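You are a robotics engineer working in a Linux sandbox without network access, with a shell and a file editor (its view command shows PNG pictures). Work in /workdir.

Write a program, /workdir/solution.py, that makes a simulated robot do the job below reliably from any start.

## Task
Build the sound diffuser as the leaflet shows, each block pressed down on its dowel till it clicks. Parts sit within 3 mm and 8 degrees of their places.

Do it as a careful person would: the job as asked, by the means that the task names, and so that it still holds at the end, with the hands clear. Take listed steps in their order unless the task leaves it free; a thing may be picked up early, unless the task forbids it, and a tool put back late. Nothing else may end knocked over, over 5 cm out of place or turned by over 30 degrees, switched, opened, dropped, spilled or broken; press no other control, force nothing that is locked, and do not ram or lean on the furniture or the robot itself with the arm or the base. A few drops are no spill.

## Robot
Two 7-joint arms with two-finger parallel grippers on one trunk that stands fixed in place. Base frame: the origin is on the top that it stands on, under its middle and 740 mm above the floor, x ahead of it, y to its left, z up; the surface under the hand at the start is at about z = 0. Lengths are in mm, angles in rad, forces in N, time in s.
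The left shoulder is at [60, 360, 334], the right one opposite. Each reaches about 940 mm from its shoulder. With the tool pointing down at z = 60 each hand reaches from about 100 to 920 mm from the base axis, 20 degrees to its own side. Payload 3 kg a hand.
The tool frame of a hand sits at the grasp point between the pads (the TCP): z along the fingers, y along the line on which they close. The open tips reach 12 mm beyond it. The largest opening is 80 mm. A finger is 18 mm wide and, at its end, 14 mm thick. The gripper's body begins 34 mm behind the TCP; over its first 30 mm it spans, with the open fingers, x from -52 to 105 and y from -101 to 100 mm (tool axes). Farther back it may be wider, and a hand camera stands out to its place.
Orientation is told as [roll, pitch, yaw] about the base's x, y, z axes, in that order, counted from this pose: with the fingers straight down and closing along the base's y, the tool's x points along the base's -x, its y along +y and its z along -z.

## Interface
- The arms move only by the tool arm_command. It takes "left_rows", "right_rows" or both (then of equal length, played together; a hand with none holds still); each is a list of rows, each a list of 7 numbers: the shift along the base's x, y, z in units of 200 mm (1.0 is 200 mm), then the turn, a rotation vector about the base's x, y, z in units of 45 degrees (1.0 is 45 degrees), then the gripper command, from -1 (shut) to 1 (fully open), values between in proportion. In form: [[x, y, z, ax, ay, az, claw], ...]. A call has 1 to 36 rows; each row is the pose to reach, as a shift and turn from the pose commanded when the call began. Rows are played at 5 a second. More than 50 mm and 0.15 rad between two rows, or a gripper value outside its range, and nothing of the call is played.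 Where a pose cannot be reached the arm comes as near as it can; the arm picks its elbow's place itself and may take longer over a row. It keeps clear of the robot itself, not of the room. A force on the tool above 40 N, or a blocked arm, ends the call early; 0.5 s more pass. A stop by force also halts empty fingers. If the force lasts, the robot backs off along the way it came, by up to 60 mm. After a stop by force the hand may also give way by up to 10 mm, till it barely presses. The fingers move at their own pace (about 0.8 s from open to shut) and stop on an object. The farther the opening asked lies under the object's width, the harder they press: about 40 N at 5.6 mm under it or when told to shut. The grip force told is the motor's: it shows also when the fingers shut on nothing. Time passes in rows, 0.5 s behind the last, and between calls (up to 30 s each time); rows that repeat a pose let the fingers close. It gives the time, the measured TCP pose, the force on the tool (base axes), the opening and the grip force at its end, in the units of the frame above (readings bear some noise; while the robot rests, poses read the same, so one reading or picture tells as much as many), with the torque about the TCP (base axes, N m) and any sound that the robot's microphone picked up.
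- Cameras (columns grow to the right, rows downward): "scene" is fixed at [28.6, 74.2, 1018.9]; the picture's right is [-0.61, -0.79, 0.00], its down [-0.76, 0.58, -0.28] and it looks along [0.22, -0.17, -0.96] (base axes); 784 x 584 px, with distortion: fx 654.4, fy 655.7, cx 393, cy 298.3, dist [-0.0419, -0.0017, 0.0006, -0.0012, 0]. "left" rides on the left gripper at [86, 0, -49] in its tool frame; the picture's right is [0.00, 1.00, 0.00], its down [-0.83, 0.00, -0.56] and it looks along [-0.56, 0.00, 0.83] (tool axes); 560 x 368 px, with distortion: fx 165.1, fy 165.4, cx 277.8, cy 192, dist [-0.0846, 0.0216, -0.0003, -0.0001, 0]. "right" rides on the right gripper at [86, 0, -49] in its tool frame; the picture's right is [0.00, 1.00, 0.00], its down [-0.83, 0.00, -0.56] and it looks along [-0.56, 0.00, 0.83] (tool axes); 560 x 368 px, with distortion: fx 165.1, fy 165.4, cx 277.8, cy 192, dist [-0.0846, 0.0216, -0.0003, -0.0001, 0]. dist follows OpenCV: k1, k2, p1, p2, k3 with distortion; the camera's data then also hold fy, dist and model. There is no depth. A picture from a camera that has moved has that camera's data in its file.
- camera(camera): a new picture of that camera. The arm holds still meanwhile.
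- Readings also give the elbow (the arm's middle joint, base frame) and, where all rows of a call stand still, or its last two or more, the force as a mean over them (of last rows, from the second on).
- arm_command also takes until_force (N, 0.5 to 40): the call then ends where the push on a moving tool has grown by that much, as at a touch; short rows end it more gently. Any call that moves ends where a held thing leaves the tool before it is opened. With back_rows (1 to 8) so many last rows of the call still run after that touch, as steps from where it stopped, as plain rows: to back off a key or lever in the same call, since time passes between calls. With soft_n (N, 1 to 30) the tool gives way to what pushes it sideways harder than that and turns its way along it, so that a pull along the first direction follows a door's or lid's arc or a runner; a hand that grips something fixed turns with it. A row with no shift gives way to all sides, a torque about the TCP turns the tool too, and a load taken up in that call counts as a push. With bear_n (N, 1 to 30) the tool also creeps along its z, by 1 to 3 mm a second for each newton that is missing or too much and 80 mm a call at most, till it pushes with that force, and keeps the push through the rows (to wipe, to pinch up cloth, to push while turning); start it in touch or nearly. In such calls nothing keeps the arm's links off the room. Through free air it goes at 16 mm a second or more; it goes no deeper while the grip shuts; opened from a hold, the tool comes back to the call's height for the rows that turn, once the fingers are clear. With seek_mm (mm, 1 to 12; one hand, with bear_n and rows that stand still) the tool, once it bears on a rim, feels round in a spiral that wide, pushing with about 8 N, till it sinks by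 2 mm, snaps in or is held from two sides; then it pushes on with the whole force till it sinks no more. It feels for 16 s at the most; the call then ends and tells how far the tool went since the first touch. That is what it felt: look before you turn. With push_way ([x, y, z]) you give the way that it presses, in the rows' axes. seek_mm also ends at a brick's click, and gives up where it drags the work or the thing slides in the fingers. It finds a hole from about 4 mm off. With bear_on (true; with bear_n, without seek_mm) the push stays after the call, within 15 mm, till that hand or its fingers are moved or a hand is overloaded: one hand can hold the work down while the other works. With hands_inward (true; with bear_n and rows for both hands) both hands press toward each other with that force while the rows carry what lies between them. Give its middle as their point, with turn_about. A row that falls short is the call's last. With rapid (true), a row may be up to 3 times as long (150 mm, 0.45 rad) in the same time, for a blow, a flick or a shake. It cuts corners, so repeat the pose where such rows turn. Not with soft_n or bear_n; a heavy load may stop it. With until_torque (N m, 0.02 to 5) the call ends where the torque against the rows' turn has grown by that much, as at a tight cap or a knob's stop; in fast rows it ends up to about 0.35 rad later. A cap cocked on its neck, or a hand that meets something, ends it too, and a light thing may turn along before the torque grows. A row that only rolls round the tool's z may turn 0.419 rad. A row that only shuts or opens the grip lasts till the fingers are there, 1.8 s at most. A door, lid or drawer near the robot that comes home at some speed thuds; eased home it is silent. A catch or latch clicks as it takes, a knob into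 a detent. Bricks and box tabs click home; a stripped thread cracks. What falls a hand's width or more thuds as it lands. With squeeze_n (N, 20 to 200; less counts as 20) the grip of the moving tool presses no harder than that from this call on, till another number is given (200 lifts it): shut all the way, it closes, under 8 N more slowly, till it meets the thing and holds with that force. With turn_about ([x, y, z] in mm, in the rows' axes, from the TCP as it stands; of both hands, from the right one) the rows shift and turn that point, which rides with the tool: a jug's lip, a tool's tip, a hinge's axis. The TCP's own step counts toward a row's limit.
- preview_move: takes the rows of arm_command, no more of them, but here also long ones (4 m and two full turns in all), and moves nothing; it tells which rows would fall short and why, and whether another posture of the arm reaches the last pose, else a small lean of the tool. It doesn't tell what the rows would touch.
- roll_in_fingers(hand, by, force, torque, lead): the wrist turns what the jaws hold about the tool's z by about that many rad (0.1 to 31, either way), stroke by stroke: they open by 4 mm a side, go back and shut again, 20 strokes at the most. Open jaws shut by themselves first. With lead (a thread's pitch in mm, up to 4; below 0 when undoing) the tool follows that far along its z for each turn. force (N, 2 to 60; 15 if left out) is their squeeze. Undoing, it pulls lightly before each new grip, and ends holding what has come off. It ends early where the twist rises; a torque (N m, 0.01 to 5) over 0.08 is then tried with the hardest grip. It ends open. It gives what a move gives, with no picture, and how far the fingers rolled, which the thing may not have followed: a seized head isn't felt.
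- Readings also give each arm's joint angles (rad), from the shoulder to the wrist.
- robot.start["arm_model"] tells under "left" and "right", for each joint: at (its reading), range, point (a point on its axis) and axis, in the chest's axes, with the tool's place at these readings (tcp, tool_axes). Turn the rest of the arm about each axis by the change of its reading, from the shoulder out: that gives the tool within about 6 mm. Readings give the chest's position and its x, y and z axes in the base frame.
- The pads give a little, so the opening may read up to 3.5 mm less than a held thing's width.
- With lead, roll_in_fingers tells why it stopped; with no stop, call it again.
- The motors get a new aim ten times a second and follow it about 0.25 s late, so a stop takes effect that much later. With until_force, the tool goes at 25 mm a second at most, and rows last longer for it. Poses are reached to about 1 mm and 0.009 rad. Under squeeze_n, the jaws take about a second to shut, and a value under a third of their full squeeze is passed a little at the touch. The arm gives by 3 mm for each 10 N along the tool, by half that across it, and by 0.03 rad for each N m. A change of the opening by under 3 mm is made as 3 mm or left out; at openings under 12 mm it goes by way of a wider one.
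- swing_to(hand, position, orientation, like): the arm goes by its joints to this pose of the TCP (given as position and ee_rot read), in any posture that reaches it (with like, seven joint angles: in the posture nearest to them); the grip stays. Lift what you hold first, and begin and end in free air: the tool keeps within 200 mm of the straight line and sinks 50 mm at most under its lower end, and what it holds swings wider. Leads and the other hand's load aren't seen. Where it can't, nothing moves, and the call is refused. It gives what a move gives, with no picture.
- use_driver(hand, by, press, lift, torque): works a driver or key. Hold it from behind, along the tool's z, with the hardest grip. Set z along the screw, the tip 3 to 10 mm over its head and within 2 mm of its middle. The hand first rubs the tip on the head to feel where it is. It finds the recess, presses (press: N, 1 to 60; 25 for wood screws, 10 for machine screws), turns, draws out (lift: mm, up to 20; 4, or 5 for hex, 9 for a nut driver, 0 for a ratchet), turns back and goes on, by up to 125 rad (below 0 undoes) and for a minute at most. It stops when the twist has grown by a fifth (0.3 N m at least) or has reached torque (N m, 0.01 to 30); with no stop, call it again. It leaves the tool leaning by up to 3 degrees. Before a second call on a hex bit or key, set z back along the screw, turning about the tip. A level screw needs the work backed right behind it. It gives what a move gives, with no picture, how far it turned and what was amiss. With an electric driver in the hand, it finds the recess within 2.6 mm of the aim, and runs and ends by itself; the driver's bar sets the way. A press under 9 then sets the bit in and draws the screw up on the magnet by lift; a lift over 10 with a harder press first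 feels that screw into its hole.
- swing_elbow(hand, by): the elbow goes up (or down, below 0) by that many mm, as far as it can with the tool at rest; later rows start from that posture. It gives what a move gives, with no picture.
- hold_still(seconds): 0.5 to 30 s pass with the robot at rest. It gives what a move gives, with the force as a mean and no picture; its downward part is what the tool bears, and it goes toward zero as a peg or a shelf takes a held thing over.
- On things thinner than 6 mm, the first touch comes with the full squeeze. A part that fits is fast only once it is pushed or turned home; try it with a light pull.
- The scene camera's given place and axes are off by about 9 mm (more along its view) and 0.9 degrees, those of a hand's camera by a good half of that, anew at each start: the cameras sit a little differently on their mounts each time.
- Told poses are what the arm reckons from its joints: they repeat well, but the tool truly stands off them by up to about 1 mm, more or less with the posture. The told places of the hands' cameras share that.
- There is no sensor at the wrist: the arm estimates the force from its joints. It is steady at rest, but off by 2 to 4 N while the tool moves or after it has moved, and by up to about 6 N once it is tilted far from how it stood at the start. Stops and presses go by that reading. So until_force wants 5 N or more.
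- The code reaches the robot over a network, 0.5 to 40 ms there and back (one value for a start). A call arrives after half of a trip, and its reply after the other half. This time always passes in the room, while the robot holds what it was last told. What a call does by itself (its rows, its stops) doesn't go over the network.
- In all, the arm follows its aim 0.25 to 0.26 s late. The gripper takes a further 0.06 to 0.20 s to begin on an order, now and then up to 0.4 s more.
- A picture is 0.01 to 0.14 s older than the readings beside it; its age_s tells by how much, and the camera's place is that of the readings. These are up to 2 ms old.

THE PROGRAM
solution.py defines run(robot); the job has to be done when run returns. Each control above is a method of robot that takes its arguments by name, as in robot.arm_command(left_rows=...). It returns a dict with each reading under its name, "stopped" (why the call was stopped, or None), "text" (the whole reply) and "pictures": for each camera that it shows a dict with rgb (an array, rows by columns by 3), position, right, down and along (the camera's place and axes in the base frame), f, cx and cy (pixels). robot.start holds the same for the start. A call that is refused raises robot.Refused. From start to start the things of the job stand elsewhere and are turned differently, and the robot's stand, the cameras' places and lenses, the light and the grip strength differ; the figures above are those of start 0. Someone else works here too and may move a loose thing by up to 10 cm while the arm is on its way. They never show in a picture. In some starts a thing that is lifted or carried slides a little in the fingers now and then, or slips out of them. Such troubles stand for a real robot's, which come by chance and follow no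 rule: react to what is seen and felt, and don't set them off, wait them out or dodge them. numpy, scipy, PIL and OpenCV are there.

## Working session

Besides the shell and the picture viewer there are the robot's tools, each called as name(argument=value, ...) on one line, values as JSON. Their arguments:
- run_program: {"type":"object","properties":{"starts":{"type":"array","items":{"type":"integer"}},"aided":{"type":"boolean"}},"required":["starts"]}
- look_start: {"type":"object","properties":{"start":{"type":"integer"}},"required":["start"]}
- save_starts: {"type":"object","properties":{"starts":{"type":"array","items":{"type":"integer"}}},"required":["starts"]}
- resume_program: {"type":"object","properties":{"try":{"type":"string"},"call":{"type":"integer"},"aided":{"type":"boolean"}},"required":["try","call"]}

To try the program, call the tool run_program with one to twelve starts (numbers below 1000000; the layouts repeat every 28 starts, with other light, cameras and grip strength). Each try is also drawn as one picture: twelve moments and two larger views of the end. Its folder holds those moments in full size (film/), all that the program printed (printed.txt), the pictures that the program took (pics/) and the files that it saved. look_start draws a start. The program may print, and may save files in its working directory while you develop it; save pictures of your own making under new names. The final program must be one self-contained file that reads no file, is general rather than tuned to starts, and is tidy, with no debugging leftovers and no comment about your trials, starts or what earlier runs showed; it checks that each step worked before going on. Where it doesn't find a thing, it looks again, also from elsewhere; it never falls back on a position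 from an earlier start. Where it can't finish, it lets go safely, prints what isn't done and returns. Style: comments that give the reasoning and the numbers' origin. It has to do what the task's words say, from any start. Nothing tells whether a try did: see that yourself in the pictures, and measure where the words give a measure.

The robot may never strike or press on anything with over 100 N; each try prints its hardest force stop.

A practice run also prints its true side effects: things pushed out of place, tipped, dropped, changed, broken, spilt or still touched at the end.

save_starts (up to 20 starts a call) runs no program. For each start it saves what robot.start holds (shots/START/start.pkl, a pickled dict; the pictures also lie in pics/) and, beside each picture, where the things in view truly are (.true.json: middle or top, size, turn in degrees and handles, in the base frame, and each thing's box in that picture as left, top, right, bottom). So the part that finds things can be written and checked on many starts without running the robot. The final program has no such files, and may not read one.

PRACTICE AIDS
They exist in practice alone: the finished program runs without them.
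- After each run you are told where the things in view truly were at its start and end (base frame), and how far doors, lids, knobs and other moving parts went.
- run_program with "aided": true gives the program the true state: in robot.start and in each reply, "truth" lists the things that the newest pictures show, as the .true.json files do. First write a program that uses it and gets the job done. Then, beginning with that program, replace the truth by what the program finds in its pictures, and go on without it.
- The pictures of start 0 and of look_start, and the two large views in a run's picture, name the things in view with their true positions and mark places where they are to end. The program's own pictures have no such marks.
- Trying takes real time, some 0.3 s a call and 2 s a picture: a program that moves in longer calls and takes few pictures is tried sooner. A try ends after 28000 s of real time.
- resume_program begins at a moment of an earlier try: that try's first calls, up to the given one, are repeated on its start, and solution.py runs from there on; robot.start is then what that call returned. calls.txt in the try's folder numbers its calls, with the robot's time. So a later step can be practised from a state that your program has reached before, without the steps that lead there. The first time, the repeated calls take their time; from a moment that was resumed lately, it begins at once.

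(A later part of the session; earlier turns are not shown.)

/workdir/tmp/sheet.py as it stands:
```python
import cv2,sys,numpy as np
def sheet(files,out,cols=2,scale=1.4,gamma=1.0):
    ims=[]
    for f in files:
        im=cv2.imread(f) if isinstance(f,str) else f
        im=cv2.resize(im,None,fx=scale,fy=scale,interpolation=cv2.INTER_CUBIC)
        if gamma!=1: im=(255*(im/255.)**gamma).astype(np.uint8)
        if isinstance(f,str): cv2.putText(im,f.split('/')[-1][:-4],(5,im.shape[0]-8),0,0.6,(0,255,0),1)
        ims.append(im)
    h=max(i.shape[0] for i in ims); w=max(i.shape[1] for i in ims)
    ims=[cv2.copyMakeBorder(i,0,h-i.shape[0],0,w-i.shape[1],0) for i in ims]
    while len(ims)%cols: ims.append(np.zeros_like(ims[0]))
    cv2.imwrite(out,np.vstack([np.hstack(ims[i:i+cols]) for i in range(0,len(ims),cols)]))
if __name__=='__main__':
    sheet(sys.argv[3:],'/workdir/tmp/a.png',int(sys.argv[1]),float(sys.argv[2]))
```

View /workdir/tmp/a.png

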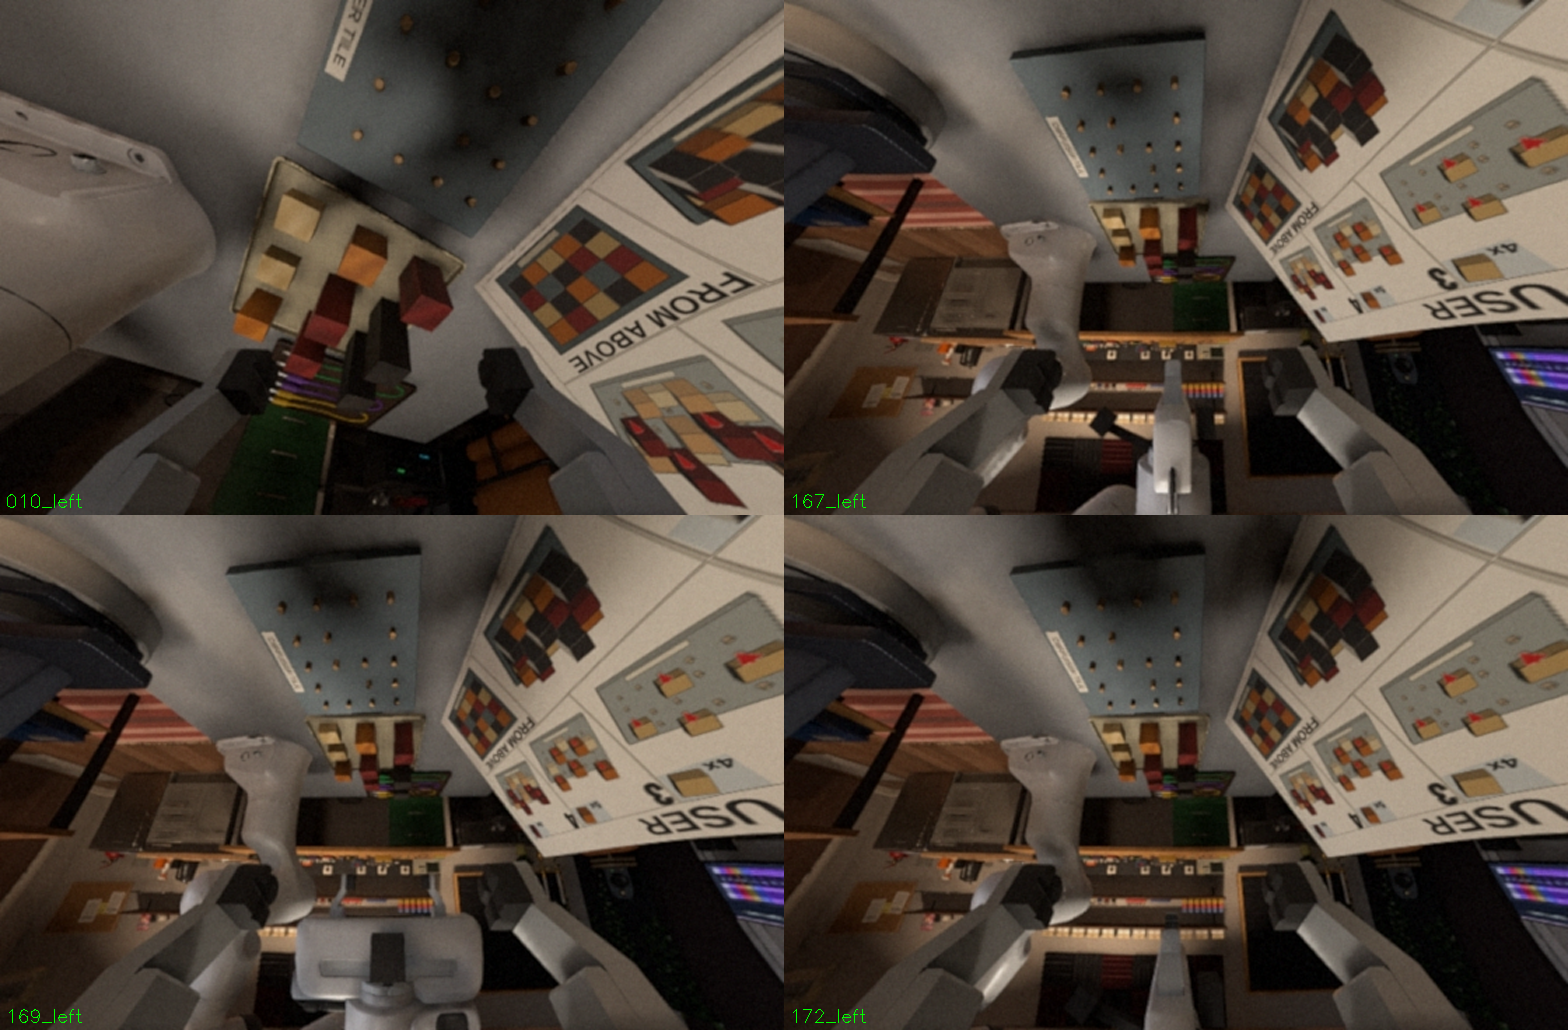

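```bash
cd /workdir; python3 - <<'E'
import pickle,numpy as np
from scipy.spatial.transform import Rotation as Rot
import sys; sys.path.insert(0,'tmp')
from sheet import sheet
T0=np.diag([-1,1,-1.]); ims=[]
for s in range(28):
    d=pickle.load(open(f'shots/{s}/start.pkl','rb')); o=[]
    for h in ('left','right'):
        R=Rot.from_euler('xyz',d[h+'_ee_rot']).as_matrix()@T0; p=d['pictures'][h]
        o+=[(R.T@(p['position']-d[h+'_position'])).round(0),(R.T@p['along']).round(2),(R.T@p['right']).round(2)]
    print(s,*o[:5],p['f'],p['cx'],p['cy'],p['dist'][:2],p['rgb'].shape[:2])
    ims.append(p['rgb'][:,:,::-1])
sheet(ims,'tmp/a.png',5,0.56)
E
```

```text
0 [ 86.   0. -49.] [-0.56 -0.    0.83] [0. 1. 0.] [ 86.   0. -48.] [-0.56 -0.    0.83] 165.1 277.8 192.0 [-0.0846  0.0216] (368, 560)
1 [ 86.  -0. -49.] [-0.56  0.    0.83] [-0.  1. -0.] [ 86.  -1. -47.] [-0.56  0.    0.83] 165.1 277.8 192.0 [-0.0846  0.0216] (368, 560)
2 [ 86.  -0. -49.] [-0.56  0.    0.83] [-0.  1. -0.] [ 86.  -0. -48.] [-0.56  0.    0.83] 165.1 277.8 192.0 [-0.0846  0.0216] (368, 560)
3 [ 87.  -0. -49.] [-0.56  0.    0.83] [ 0.  1. -0.] [ 86.  -0. -47.] [-0.56  0.    0.83] 165.1 277.8 192.0 [-0.0846  0.0216] (368, 560)
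4 [ 86.  -1. -49.] [-0.56  0.    0.83] [ 0.  1. -0.] [ 86.  -0. -48.] [-0.56  0.    0.83] 165.1 277.8 192.0 [-0.0846  0.0216] (368, 560)
5 [ 86.  -0. -49.] [-0.56 -0.    0.83] [0. 1. 0.] [ 86.  -0. -48.] [-0.56  0.    0.83] 165.1 277.8 192.0 [-0.0846  0.0216] (368, 560)
6 [ 85.  -0. -49.] [-0.56 -0.    0.83] [0. 1. 0.] [ 86.   0. -48.] [-0.56  0.    0.83] 165.1 277.8 192.0 [-0.0846  0.0216] (368, 560)
7 [ 86.  -0. -49.] [-0.56  0.    0.83] [0. 1. 0.] [ 85.   0. -47.] [-0.56  0.    0.83] 165.1 277.8 192.0 [-0.0846  0.0216] (368, 560)
8 [ 86.   0. -49.] [-0.56 -0.    0.83] [-0.  1.  0.] [ 86.  -0. -47.] [-0.56 -0.    0.83] 165.1 277.8 192.0 [-0.0846  0.0216] (368, 560)
9 [ 85.   0. -49.] [-0.56 -0.    0.83] [-0.  1. -0.] [ 86.   0. -47.] [-0.56  0.    0.83] 165.1 277.8 192.0 [-0.0846  0.0216] (368, 560)
10 [ 87.  -0. -49.] [-0.56 -0.    0.83] [-0.  1.  0.] [ 86.  -0. -47.] [-0.56 -0.    0.83] 165.1 277.8 192.0 [-0.0846  0.0216] (368, 560)
11 [ 87.   0. -49.] [-0.56 -0.    0.83] [-0.  1.  0.] [ 86.  -1. -47.] [-0.56  0.    0.83] 165.1 277.8 192.0 [-0.0846  0.0216] (368, 560)
12 [ 86.  -0. -49.] [-0.56 -0.    0.83] [0. 1. 0.] [ 86.  -0. -48.] [-0.56 -0.    0.83] 165.1 277.8 192.0 [-0.0846  0.0216] (368, 560)
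13 [ 87.  -0. -48.] [-0.56 -0.    0.83] [-0.  1. -0.] [ 86.  -0. -47.] [-0.56 -0.    0.83] 165.1 277.8 192.0 [-0.0846  0.0216] (368, 560)
14 [ 86.   0. -49.] [-0.56  0.    0.83] [-0.  1. -0.] [ 86.  -0. -47.] [-0.56  0.    0.83] 165.1 277.8 192.0 [-0.0846  0.0216] (368, 560)
15 [ 87.  -0. -49.] [-0.56 -0.    0.83] [0. 1. 0.] [ 86.  -0. -47.] [-0.56  0.    0.83] 165.1 277.8 192.0 [-0.0846  0.0216] (368, 560)
16 [ 86.  -0. -49.] [-0.56  0.    0.83] [ 0.  1. -0.] [ 86.  -1. -47.] [-0.56  0.    0.83] 165.1 277.8 192.0 [-0.0846  0.0216] (368, 560)
17 [ 86.  -0. -49.] [-0.56  0.    0.83] [-0.  1. -0.] [ 86.  -0. -48.] [-0.56  0.    0.83] 165.1 277.8 192.0 [-0.0846  0.0216] (368, 560)
18 [ 85.  -0. -47.] [-0.56  0.    0.83] [-0.  1. -0.] [ 86.  -0. -48.] [-0.56  0.    0.83] 165.1 277.8 192.0 [-0.0846  0.0216] (368, 560)
19 [ 86.   0. -49.] [-0.56 -0.    0.83] [0. 1. 0.] [ 86.   0. -48.] [-0.56 -0.    0.83] 165.1 277.8 192.0 [-0.0846  0.0216] (368, 560)
20 [ 86.   0. -48.] [-0.56  0.    0.83] [0. 1. 0.] [ 86.  -0. -47.] [-0.56  0.    0.83] 165.1 277.8 192.0 [-0.0846  0.0216] (368, 560)
21 [ 87.   0. -49.] [-0.56  0.    0.83] [0. 1. 0.] [ 86.  -0. -47.] [-0.56 -0.    0.83] 165.1 277.8 192.0 [-0.0846  0.0216] (368, 560)
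22 [ 86.   0. -49.] [-0.56  0.    0.83] [ 0.  1. -0.] [ 86.  -0. -48.] [-0.56 -0.    0.83] 165.1 277.8 192.0 [-0.0846  0.0216] (368, 560)
23 [ 86.  -0. -49.] [-0.56 -0.    0.83] [-0.  1. -0.] [ 86.  -0. -48.] [-0.56 -0.    0.83] 165.1 277.8 192.0 [-0.0846  0.0216] (368, 560)
24 [ 86.  -0. -48.] [-0.56 -0.    0.83] [-0.  1.  0.] [ 86.   0. -47.] [-0.56 -0.    0.83] 165.1 277.8 192.0 [-0.0846  0.0216] (368, 560)
25 [ 86.  -1. -49.] [-0.56 -0.    0.83] [0. 1. 0.] [ 86.  -0. -47.] [-0.56 -0.    0.83] 165.1 277.8 192.0 [-0.0846  0.0216] (368, 560)
26 [ 86.  -1. -48.] [-0.56 -0.    0.83] [-0.  1.  0.] [ 85.  -0. -46.] [-0.56 -0.    0.83] 165.1 277.8 192.0 [-0.0846  0.0216] (368, 560)
27 [ 86.   0. -49.] [-0.56  0.    0.83] [ 0.  1. -0.] [ 86.  -0. -47.] [-0.56 -0.    0.83] 165.1 277.8 192.0 [-0.0846  0.0216] (368, 560)
```

View /workdir/tmp/a.png

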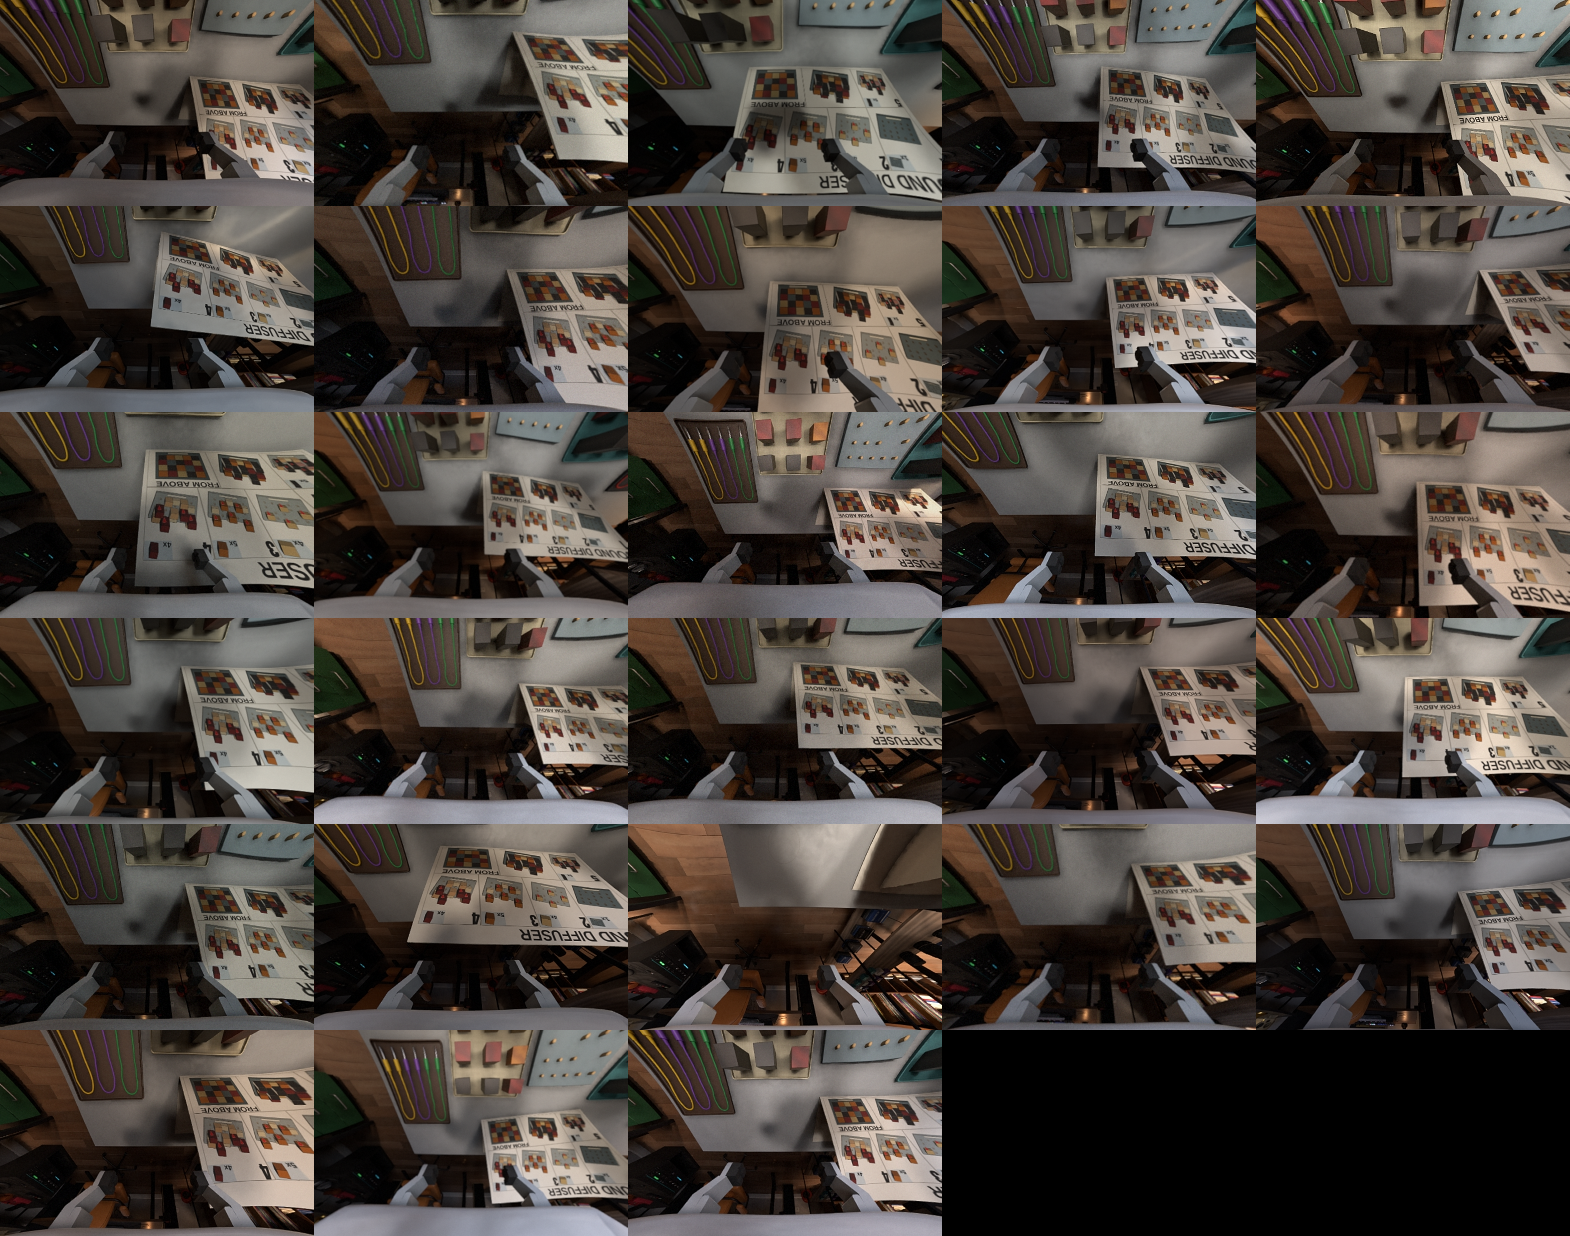

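```bash
cd /workdir; cat > tmp/tri.py <<'E'
import pickle,numpy as np,cv2
def ray(p,uv):
    K=np.array([[p['f'],0,p['cx']],[0,p['fy'],p['cy']],[0,0,1]])
    n=cv2.undistortPoints(np.array([[uv]],float),K,p['dist'])[0,0]
    d=n[0]*p['right']+n[1]*p['down']+p['along']; return p['position'],d/np.linalg.norm(d)
def onz(p,uv,z):
    o,d=ray(p,uv); return o+d*(z-o[2])/d[2]
def tri(rs):
    A=sum(np.eye(3)-np.outer(d,d) for o,d in rs); b=sum((np.eye(3)-np.outer(d,d))@o for o,d in rs)
    return np.linalg.solve(A,b)
S=lambda s:pickle.load(open(f'shots/{s}/start.pkl','rb'))['pictures']
p=S(0)
print('bottom',onz(p['scene'],(134,305),0),onz(p['scene'],(352,165),0))
print('top-left',tri([ray(p['scene'],(10,168)),ray(p['left'],(367,189))]))
# bottom corners of the leaflet in other starts, read off the montages
B={2:((281,192),(545,162)),3:((328,138),(550,215)),4:((431,200),(556,347)),5:((294,287),(500,242)),6:((260,297),(441,193)),7:((325,190),(579,174)),8:((241,238),(455,131)),9:((366,217),(476,351)),10:((298,239),(528,153)),11:((163,294),(396,181)),12:((333,172),(492,325)),13:((305,203),(456,217)),14:((433,275),(573,427)),15:((370,181),(523,364)),16:((156,282),(376,139)),17:((250,329),(401,211)),18:((366,232),(505,364)),19:((305,157),(569,243)),20:((413,304),(497,374)),21:((337,229),(518,249)),22:((273,236),(478,249)),23:((235,292),(458,249)),24:((270,152),(520,172)),25:((372,265),(531,434)),26:((454,282),(576,462))}
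for s,(a,b) in B.items():
    q=S(s)['scene']; print(s,onz(q,a,0)[:2].round(),onz(q,b,0)[:2].round())
q=S(22)['scene']
for n,uv in dict(tl=(258,93),tr=(503,109)).items(): print(n,[onz(q,uv,z).round() for z in (200,220,240)])
print('table',[onz(S(13)['scene'],uv,0).round() for uv in ((199,138),(616,167),(110,402),(658,451))])
print('table',[onz(S(7)['scene'],uv,0).round() for uv in ((16,112),)],[onz(S(22)['scene'],uv,0).round() for uv in ((634,148),)],[onz(S(21)['scene'],uv,0).round() for uv in ((161,137),(645,176))])
print('stand',[onz(q,uv,z).round() for uv in ((391,438),(421,438)) for z in (80,110)])
E
python3 tmp/tri.py
```

```text
bottom [510.74426507 235.74958107   0.        ] [ 497.46672397 -194.61778594    0.        ]
top-left [649.73642568 230.2591552  259.20183257]
2 [449. 204.] [ 450. -231.]
3 [488. 146.] [ 451. -275.]
4 [406. 144.] [ 458. -211.]
5 [494.  48.] [ 427. -369.]
6 [469.  76.] [ 487. -343.]
7 [491.  30.] [ 481. -392.]
8 [481.  94.] [ 500. -325.]
9 [407. 231.] [ 435. -178.]
10 [462.  15.] [ 469. -405.]
11 [469. 300.] [ 422. -105.]
12 [466. 247.] [ 453. -185.]
13 [504. 307.] [ 494. -120.]
14 [460.  54.] [ 468. -347.]
15 [444. 118.] [ 448. -297.]
16 [497. 185.] [ 497. -236.]
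17 [472.  97.] [ 461. -332.]
18 [454. 178.] [ 475. -240.]
19 [462. 184.] [ 480. -242.]
20 [427. 105.] [ 455. -273.]
21 [482. 192.] [ 464. -240.]
22 [473. 294.] [ 454. -125.]
23 [448. 204.] [ 479. -216.]
24 [430. 177.] [ 476. -239.]
25 [417.  50.] [ 436. -373.]
26 [437.  79.] [ 496. -340.]
tl [array([672., 301., 200.]), array([657., 295., 220.]), array([643., 290., 240.])]
tr [array([ 648., -148.,  200.]), array([ 634., -144.,  220.]), array([ 620., -140.,  240.])]
table [array([719., 683.,   0.]), array([ 719., -602.,    0.]), array([-79., 673.,   0.]), array([ -77., -593.,    0.])]
table [array([693., 555.,   0.])] [array([ 698., -469.,    0.])] [array([738., 715.,   0.]), array([ 719., -582.,    0.])]
stand [array([70., 43., 80.]), array([ 68.,  43., 110.]), array([71., -9., 80.]), array([ 69.,  -8., 110.])]
```

```bash
cd /workdir; df -h . | tail -1; cat > tmp/base2.py <<'E'
import numpy as np, time, pickle
from scipy.spatial.transform import Rotation as Rot
STD=('time','position','ee_rot','contact_force','ft_torque','gripper_width','grip_force','joint angles','elbow','chest','joints allow','stopped','stops so')
T0=np.diag([-1,1,-1.])
def ori(yaw,tilt): return Rot.from_euler('ZY',[yaw,tilt])
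def wrap(a,p=2*np.pi): return (a+p/2)%p-p/2
class X:
    def __init__(s,robot):
        s.robot=robot; s.r=robot.start; s.claw={'left':1,'right':1}; s.log=[]
        s.cur={h:np.r_[s.r[h+'_position'],0,0] for h in s.claw}
    def meas(s,h):
        return np.array(s.r[h+'_position']), Rot.from_euler('xyz',s.r[h+'_ee_rot'])
    def resync(s,h):
        p,R=s.meas(h); y,t,_=R.as_euler('ZYX'); s.cur[h]=np.r_[p,s.cur[h][3]+wrap(y-s.cur[h][3]),t]
    def rel(s,h,q):
        c=s.cur[h]
        return list((q[:3]-c[:3])/200)+list((ori(*q[3:])*ori(*c[3:]).inv()).as_rotvec()/(np.pi/4))+[s.claw[h]]
    def path(s,h,poses,step=45,ang=0.14):
        a=s.cur[h]; out=[]
        for b in poses:
            b=np.array(b,float); d=b-a
            n=int(max(1,np.ceil(np.linalg.norm(d[:3])/step),np.ceil(np.linalg.norm(d[3:])/ang)))
            out+=[a+d*k/n for k in range(1,n+1)]; a=b
        return out
    def show(s,h,tag):
        r=s.r
        extra=[l[:150] for l in r['text'].split('\n') if not any(k in l.split(':')[0] for k in STD+('mean force',))]
        print(tag,r['time'],r[h+'_position'],r[h+'_ee_rot'],'F',r[h+'_contact_force'],'w',r[h+'_gripper_width'],(r['stopped'] or '')[:90],extra or '')
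    def go(s,h,*poses,step=45,hold=0,quiet=False,**k):
        P=s.path(h,poses,step); P+=[P[-1]]*hold
        while P:
            c,P=P[:36],P[36:]
            s.r=s.robot.arm_command(**{h+'_rows':[s.rel(h,q) for q in c]},**k)
            s.cur[h]=c[-1]
            bad=s.r['stopped'] or 'out of reach' in s.r['text']
            if bad or k.get('bear_n'): s.resync(h)
            if bad: break
        if bad or not quiet: s.show(h,'go %s'%np.round(poses[-1],2).tolist())
        return s.r
    def prev(s,h,*poses):
        return s.robot.preview_move(**{h+'_rows':[s.rel(h,q) for q in s.path(h,poses,400,1.0)]})['text']
    def grip(s,h,c,**k):
        s.claw[h]=c; s.r=s.robot.arm_command(**{h+'_rows':[[0]*6+[c]]},**k); s.show(h,'grip')
    def cam(s,c,tag=''):
        r=s.robot.camera(camera=c); s.log.append(dict(cam=c,pic=r['pictures'][c],truth=r.get('truth'),read={k:v for k,v in s.r.items() if k not in('pictures','truth')},tag=tag)); return r
    def save(s): pickle.dump(s.log,open('log.pkl','wb'))
def campose(c,yaw,tilt):
    R=ori(yaw,tilt).as_matrix()@T0
    return np.r_[np.array(c)-R@[86,0,-49],yaw,tilt]
E
cat tmp/base2.py > solution.py; cat >> solution.py <<'E'
def run(robot):
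    x=X(robot); D=np.pi/180
    for h,sg in (('left',1),('right',-1)):
        c=x.cur[h].copy(); c[2]=400
        x.go(h,c,[420,sg*560,400,sg*0.5,0],[100,sg*760,400,sg*1.5,0],quiet=True)
    for h,sg in (('right',1),('left',-1)):
        x.go(h,[420,-sg*560,400,-sg*0.5,0],[450,-sg*200,400,0,0],quiet=True)
        for c,yaw,tilt in (((290,0,420),0,25),((260,sg*170,400),sg*60,30),((330,sg*330,360),sg*60,30),((160,sg*130,340),sg*90,20),((270,-sg*60,260),sg*90,10),((280,sg*70,260),sg*160,10),((220,-sg*20,240),0,0)):
            x.go(h,campose(c,yaw*D,tilt*D),hold=1,quiet=True); x.cam(h)
        x.go(h,[400,-sg*200,400,0,0],[420,-sg*560,400,-sg*0.5,0],[100,-sg*760,400,-sg*1.5,0],quiet=True)
    x.cam('scene')
    x.save()
E
```

```text
/dev/vda        252G  1.6G   80G   2% /
```

run_program(starts=[14,22], aided=true)

```text
start 14: the program ran to its end; ended at 68 s after 35 calls; force stops 0; side effects: none; picture: runs/007_start14/film.png
truly, at the start (base frame, mm): diffuser backboard middle [251.0, -60.0, 17.0], turned -93.0 degrees; pale wooden block middle [216.0, 136.0, 17.0], turned 141.0 degrees; pale wooden block middle [210.0, -250.0, 17.0], turned -87.0 degrees; pale wooden block middle [210.0, -325.0, 17.0], turned -88.0 degrees; honey wooden block middle [210.0, -400.0, 29.0], turned -89.0 degrees; honey wooden block middle [285.0, -250.0, 29.0], turned -86.0 degrees; honey wooden block middle [285.0, 270.0, 29.0], turned -92.0 degrees; honey wooden block middle [285.0, 195.0, 29.0], turned -92.0 degrees; red wooden block middle [285.0, -325.0, 42.0], turned -86.0 degrees; red wooden block middle [285.0, 120.0, 42.0], turned -93.0 degrees; red wooden block middle [285.0, -400.0, 42.0], turned -89.0 degrees; red wooden block middle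 [360.0, -250.0, 42.0], turned -88.0 degrees; dark wooden block middle [360.0, 270.0, 54.0], turned -94.0 degrees; dark wooden block middle [360.0, -325.0, 54.0], turned -87.0 degrees; dark wooden block middle [360.0, 195.0, 54.0], turned -90.0 degrees; dark wooden block middle [360.0, 120.0, 54.0], turned -93.0 degrees
truly, at the end (base frame, mm): diffuser backboard middle [251.0, -60.0, 17.0], turned -93.0 degrees; pale wooden block middle [216.0, 136.0, 17.0], turned 141.0 degrees; pale wooden block middle [210.0, -250.0, 17.0], turned -87.0 degrees; pale wooden block middle [210.0, -325.0, 17.0], turned -88.0 degrees; honey wooden block middle [197.0, 205.0, 23.0], turned -3.0 degrees; honey wooden block middle [285.0, -250.0, 29.0], turned -86.0 degrees; honey wooden block middle [285.0, 270.0, 29.0], turned -92.0 degrees; honey wooden block middle [285.0, 195.0, 29.0], turned -92.0 degrees; red wooden block middle [285.0, -325.0, 42.0], turned -86.0 degrees; red wooden block middle [285.0, 120.0, 42.0], turned -93.0 degrees; red wooden block middle [285.0, -400.0, 42.0], turned -89.0 degrees; red wooden block middle [360.0, -250.0, 42.0], turned -88.0 degrees; dark wooden block middle [360.0, 270.0, 54.0], turned -94.0 degrees; dark wooden block middle [360.0, -325.0, 54.0], turned -87.0 degrees; dark wooden block middle [360.0, 195.0, 54.0], turned -90.0 degrees; dark wooden block middle [360.0, 120.0, 54.0], turned -93.0 degrees
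go [354.99, 373.28, 274.56, 1.05, 0.52] 20.7 [305.9, 260.4, 301.4] [0.0, 0.524, 1.047] F [-0.2, -2.3, -2.3] w 80.0  ['right hand out of reach, approached as far as the arm can: row 2 (row 2: the arm is stretched; short by 36.0 mm and 0.0 rad)']
go [160.0, 194.05, 264.54, 1.57, 0.35] 23.0 [258.4, 239.9, 290.1] [-0.002, 0.466, 1.209] F [1.9, -2.5, -1.1] w 80.0  ['right hand out of reach, approached as far as the arm can: row 2 (row 2: the arm would meet the other arm; short by 30.0 mm and 0.105 rad)']
go [354.99, -373.28, 274.56, -1.05, 0.52] 50.3 [306.3, -260.9, 302.0] [-0.002, 0.522, -1.046] F [1.4, 0.9, 0.2] w 80.0  ['left hand out of reach, approached as far as the arm can: row 2 (row 2: the arm is stretched; short by 36.0 mm and 0.0 rad)']
go [160.0, -194.05, 264.54, -1.57, 0.35] 51.8 [262.7, -240.5, 290.4] [-0.005, 0.469, -1.204] F [-1.3, 0.9, 0.0] w 80.0  ['left hand out of reach, approached as far as the arm can: row 2 (row 2: the arm would meet the other arm; short by 33.0 mm and 0.105 rad)']

start 22: the program ran to its end; ended at 67 s after 35 calls; force stops 0; side effects: none; picture: runs/007_start22/film.png
truly, at the start (base frame, mm): diffuser backboard middle [265.0, 130.0, 17.0], turned -86.0 degrees; pale wooden block middle [216.0, 409.0, 17.0], turned -137.0 degrees; pale wooden block middle [210.0, -50.0, 17.0], turned -87.0 degrees; pale wooden block middle [235.0, 316.0, 17.0], turned -46.0 degrees; pale wooden block middle [210.0, -125.0, 17.0], turned -88.0 degrees; honey wooden block middle [210.0, -200.0, 29.0], turned -89.0 degrees; honey wooden block middle [285.0, -50.0, 29.0], turned -86.0 degrees; honey wooden block middle [300.0, 472.0, 29.0], turned -89.0 degrees; honey wooden block middle [303.0, 397.0, 29.0], turned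 -90.0 degrees; red wooden block middle [285.0, -125.0, 42.0], turned -86.0 degrees; red wooden block middle [305.0, 322.0, 42.0], turned -91.0 degrees; red wooden block middle [285.0, -200.0, 42.0], turned -89.0 degrees; red wooden block middle [360.0, -50.0, 42.0], turned -88.0 degrees; dark wooden block middle [375.0, 475.0, 54.0], turned -92.0 degrees; dark wooden block middle [360.0, -125.0, 54.0], turned -87.0 degrees; dark wooden block middle [378.0, 400.0, 54.0], turned -88.0 degrees
truly, at the end (base frame, mm): diffuser backboard middle [265.0, 130.0, 17.0], turned -86.0 degrees; pale wooden block middle [216.0, 409.0, 17.0], turned -137.0 degrees; pale wooden block middle [210.0, -50.0, 17.0], turned -87.0 degrees; pale wooden block middle [235.0, 316.0, 17.0], turned -46.0 degrees; pale wooden block middle [210.0, -125.0, 17.0], turned -88.0 degrees; honey wooden block middle [210.0, -200.0, 29.0], turned -89.0 degrees; honey wooden block middle [285.0, -50.0, 29.0], turned -86.0 degrees; honey wooden block middle [300.0, 472.0, 29.0], turned -89.0 degrees; honey wooden block middle [303.0, 397.0, 29.0], turned -90.0 degrees; red wooden block middle [285.0, -125.0, 42.0], turned -86.0 degrees; red wooden block middle [305.0, 322.0, 42.0], turned -91.0 degrees; red wooden block middle [285.0, -200.0, 42.0], turned -89.0 degrees; red wooden block middle [360.0, -50.0, 42.0], turned -88.0 degrees; dark wooden block middle [375.0, 475.0, 54.0], turned -92.0 degrees; dark wooden block middle [360.0, -125.0, 54.0], turned -87.0 degrees; dark wooden block middle [378.0, 400.0, 54.0], turned -88.0 degrees
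go [354.99, 373.28, 274.56, 1.05, 0.52] 21.4 [305.6, 259.6, 302.9] [0.0, 0.524, 1.047] F [0.9, -1.1, 0.5] w 79.9  ['right hand out of reach, approached as far as the arm can: row 2 (row 2: the arm is stretched; short by 37.0 mm and 0.0 rad)']
go [160.0, 194.05, 264.54, 1.57, 0.35] 22.9 [265.3, 242.1, 292.9] [0.002, 0.476, 1.19] F [0.5, -1.8, 1.5] w 79.9  ['right hand out of reach, approached as far as the arm can: row 2 (row 2: the arm would meet the other arm; short by 37.0 mm and 0.122 rad)']
go [354.99, -373.28, 274.56, -1.05, 0.52] 50.1 [304.8, -260.1, 302.3] [0.002, 0.525, -1.051] F [-1.0, 2.0, -1.7] w 79.9  ['left hand out of reach, approached as far as the arm can: row 2 (row 2: the arm is stretched; short by 37.0 mm and 0.0 rad)']
go [160.0, -194.05, 264.54, -1.57, 0.35] 51.5 [272.8, -244.9, 293.5] [-0.002, 0.489, -1.168] F [-3.1, 1.1, -0.9] w 79.9  ['left hand out of reach, approached as far as the arm can: row 1 (row 1: the arm would meet the other arm; short by 4.0 mm and 0.017 rad)']
```

```bash
cd /workdir; d=$(ls -d runs/* | tail -1); cat $d/printed.txt; python3 tmp/sheet.py 3 0.95 $(ls $d/pics/*.png | grep -v '000_\|scene')
```

```text
go [354.99, 373.28, 274.56, 1.05, 0.52] 21.4 [305.6, 259.6, 302.9] [0.0, 0.524, 1.047] F [0.9, -1.1, 0.5] w 79.9  ['right hand out of reach, approached as far as the arm can: row 2 (row 2: the arm is stretched; short by 37.0 mm and 0.0 rad)']
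go [160.0, 194.05, 264.54, 1.57, 0.35] 22.9 [265.3, 242.1, 292.9] [0.002, 0.476, 1.19] F [0.5, -1.8, 1.5] w 79.9  ['right hand out of reach, approached as far as the arm can: row 2 (row 2: the arm would meet the other arm; short by 37.0 mm and 0.122 rad)']
go [354.99, -373.28, 274.56, -1.05, 0.52] 50.1 [304.8, -260.1, 302.3] [0.002, 0.525, -1.051] F [-1.0, 2.0, -1.7] w 79.9  ['left hand out of reach, approached as far as the arm can: row 2 (row 2: the arm is stretched; short by 37.0 mm and 0.0 rad)']
go [160.0, -194.05, 264.54, -1.57, 0.35] 51.5 [272.8, -244.9, 293.5] [-0.002, 0.489, -1.168] F [-3.1, 1.1, -0.9] w 79.9  ['left hand out of reach, approached as far as the arm can: row 1 (row 1: the arm would meet the other arm; short by 4.0 mm and 0.017 rad)']
```

View /workdir/tmp/a.png

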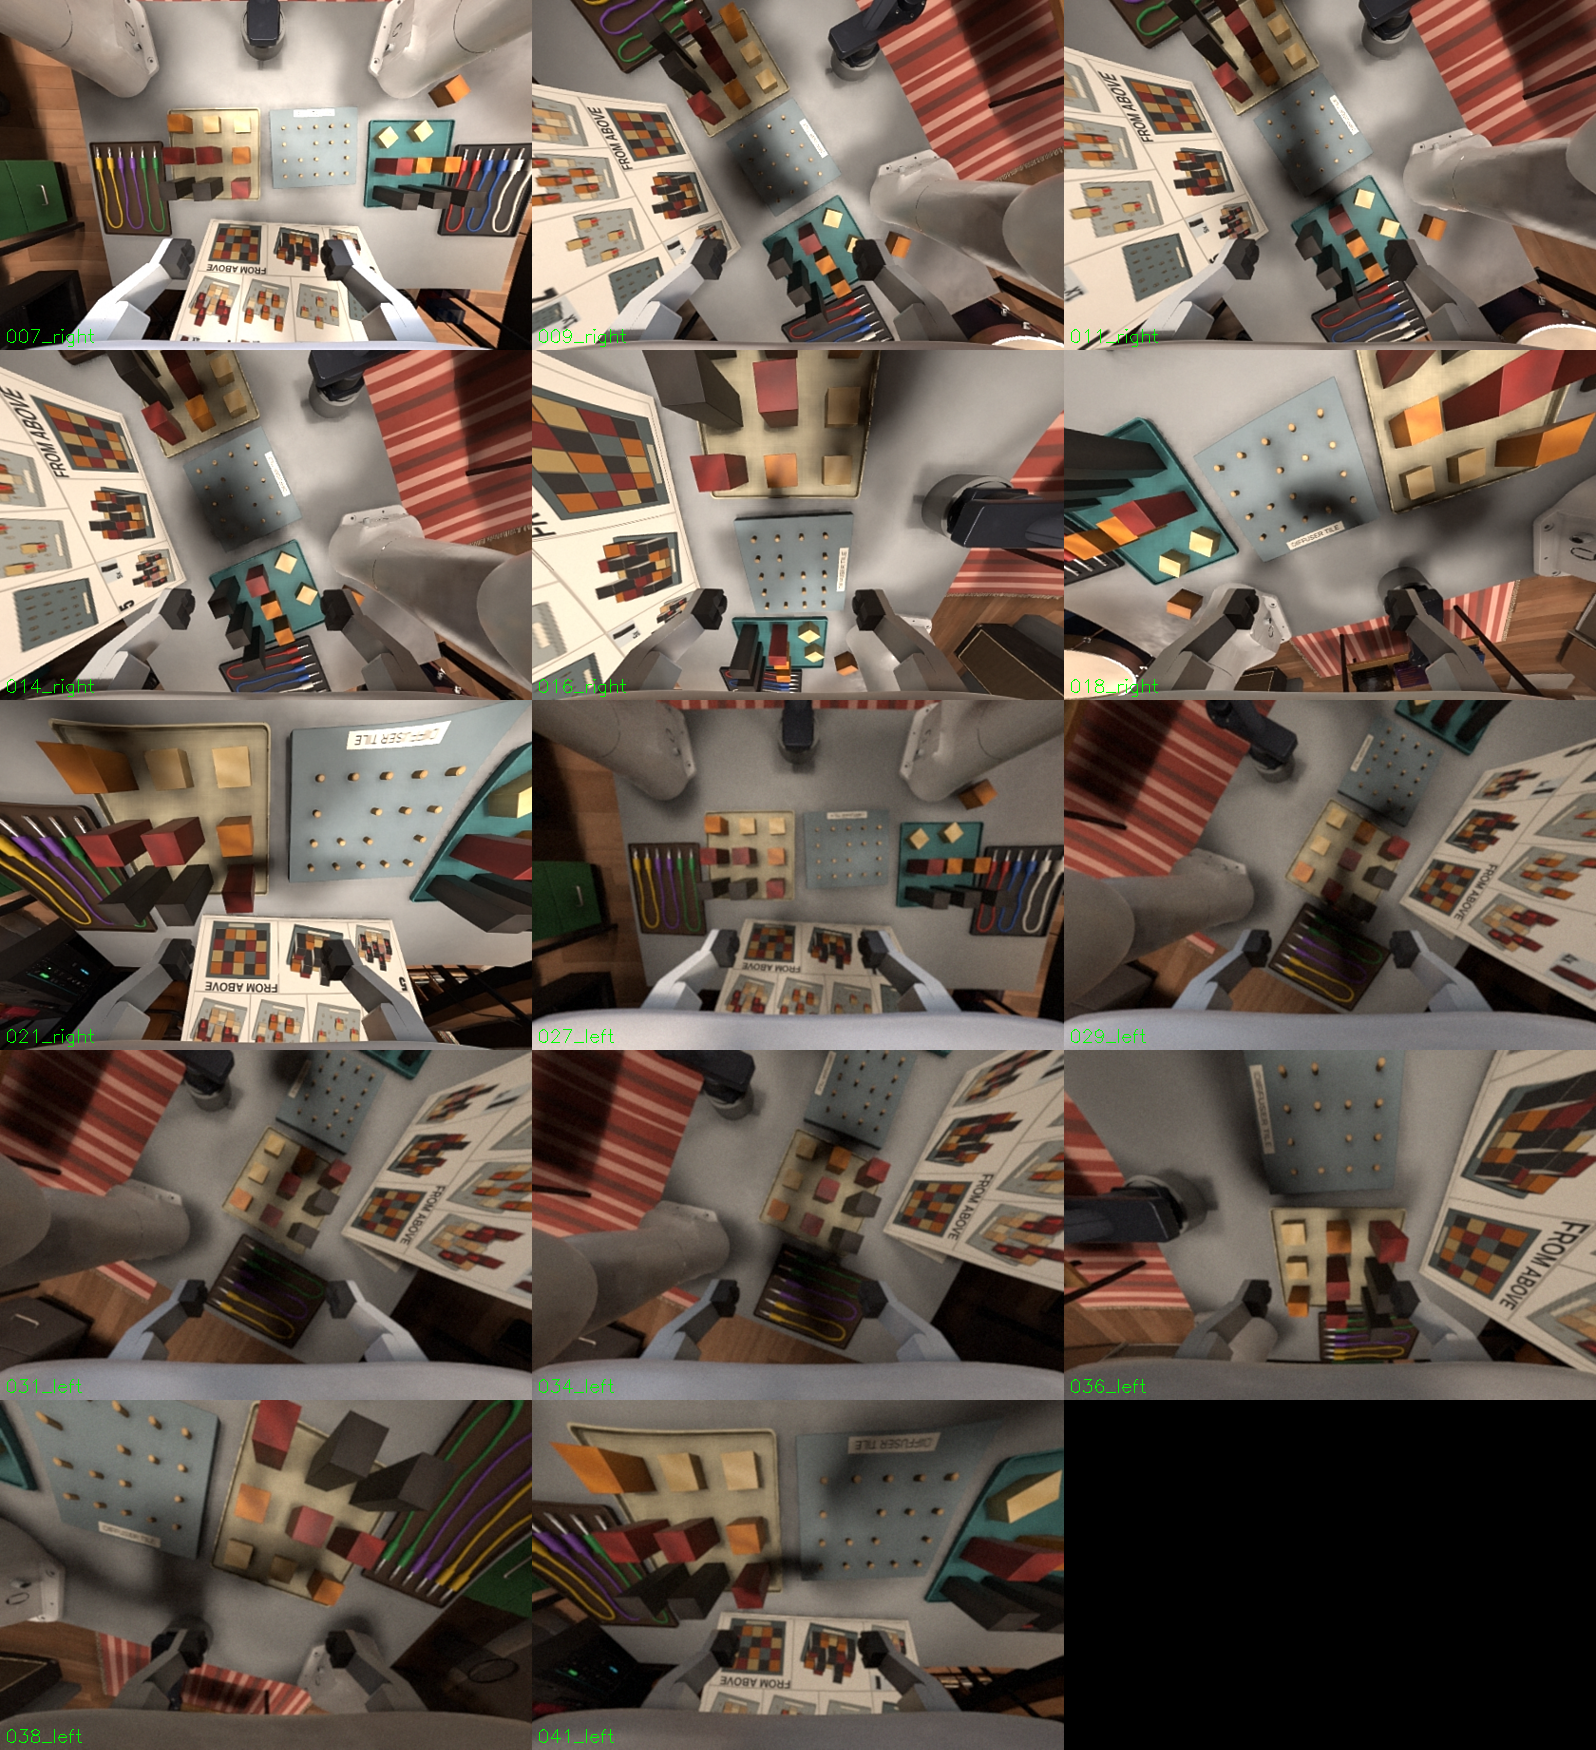

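```bash
cd /workdir; cat tmp/base2.py > solution.py; cat >> solution.py <<'E'
def run(robot):
    x=X(robot); D=np.pi/180
    by=[t for t in robot.start['truth'] if 'board' in t['name']][0]['centre']
    for h,sg in (('left',1),('right',-1)):
        c=x.cur[h].copy(); c[2]=400
        x.go(h,c,[420,sg*560,400,sg*0.5,0],[100,sg*760,400,sg*1.5,0],quiet=True)
    for h,sg in (('right',-1),('left',1)):
        for c,yaw,tilt in (((220,sg*570,360),sg*50,25),((340,sg*330,390),0,25),((290,0,420),0,25),((290,-sg*130,380),-sg*60,20),((170,-sg*60,340),-sg*90,10),
                           ((by[0],by[1]+sg*60,250),-sg*90,10),((by[0]+50,by[1],250),-sg*160,10),((by[0]-40,by[1],240),0,0)):
            x.go(h,campose(c,yaw*D,tilt*D),hold=1,quiet=True); x.cam(h)
        x.go(h,[400,sg*200,400,0,0],[420,sg*560,400,sg*0.5,0],[100,sg*760,400,sg*1.5,0],quiet=True)
    x.cam('scene')
    x.save()
E
```

```text
(no output)
```

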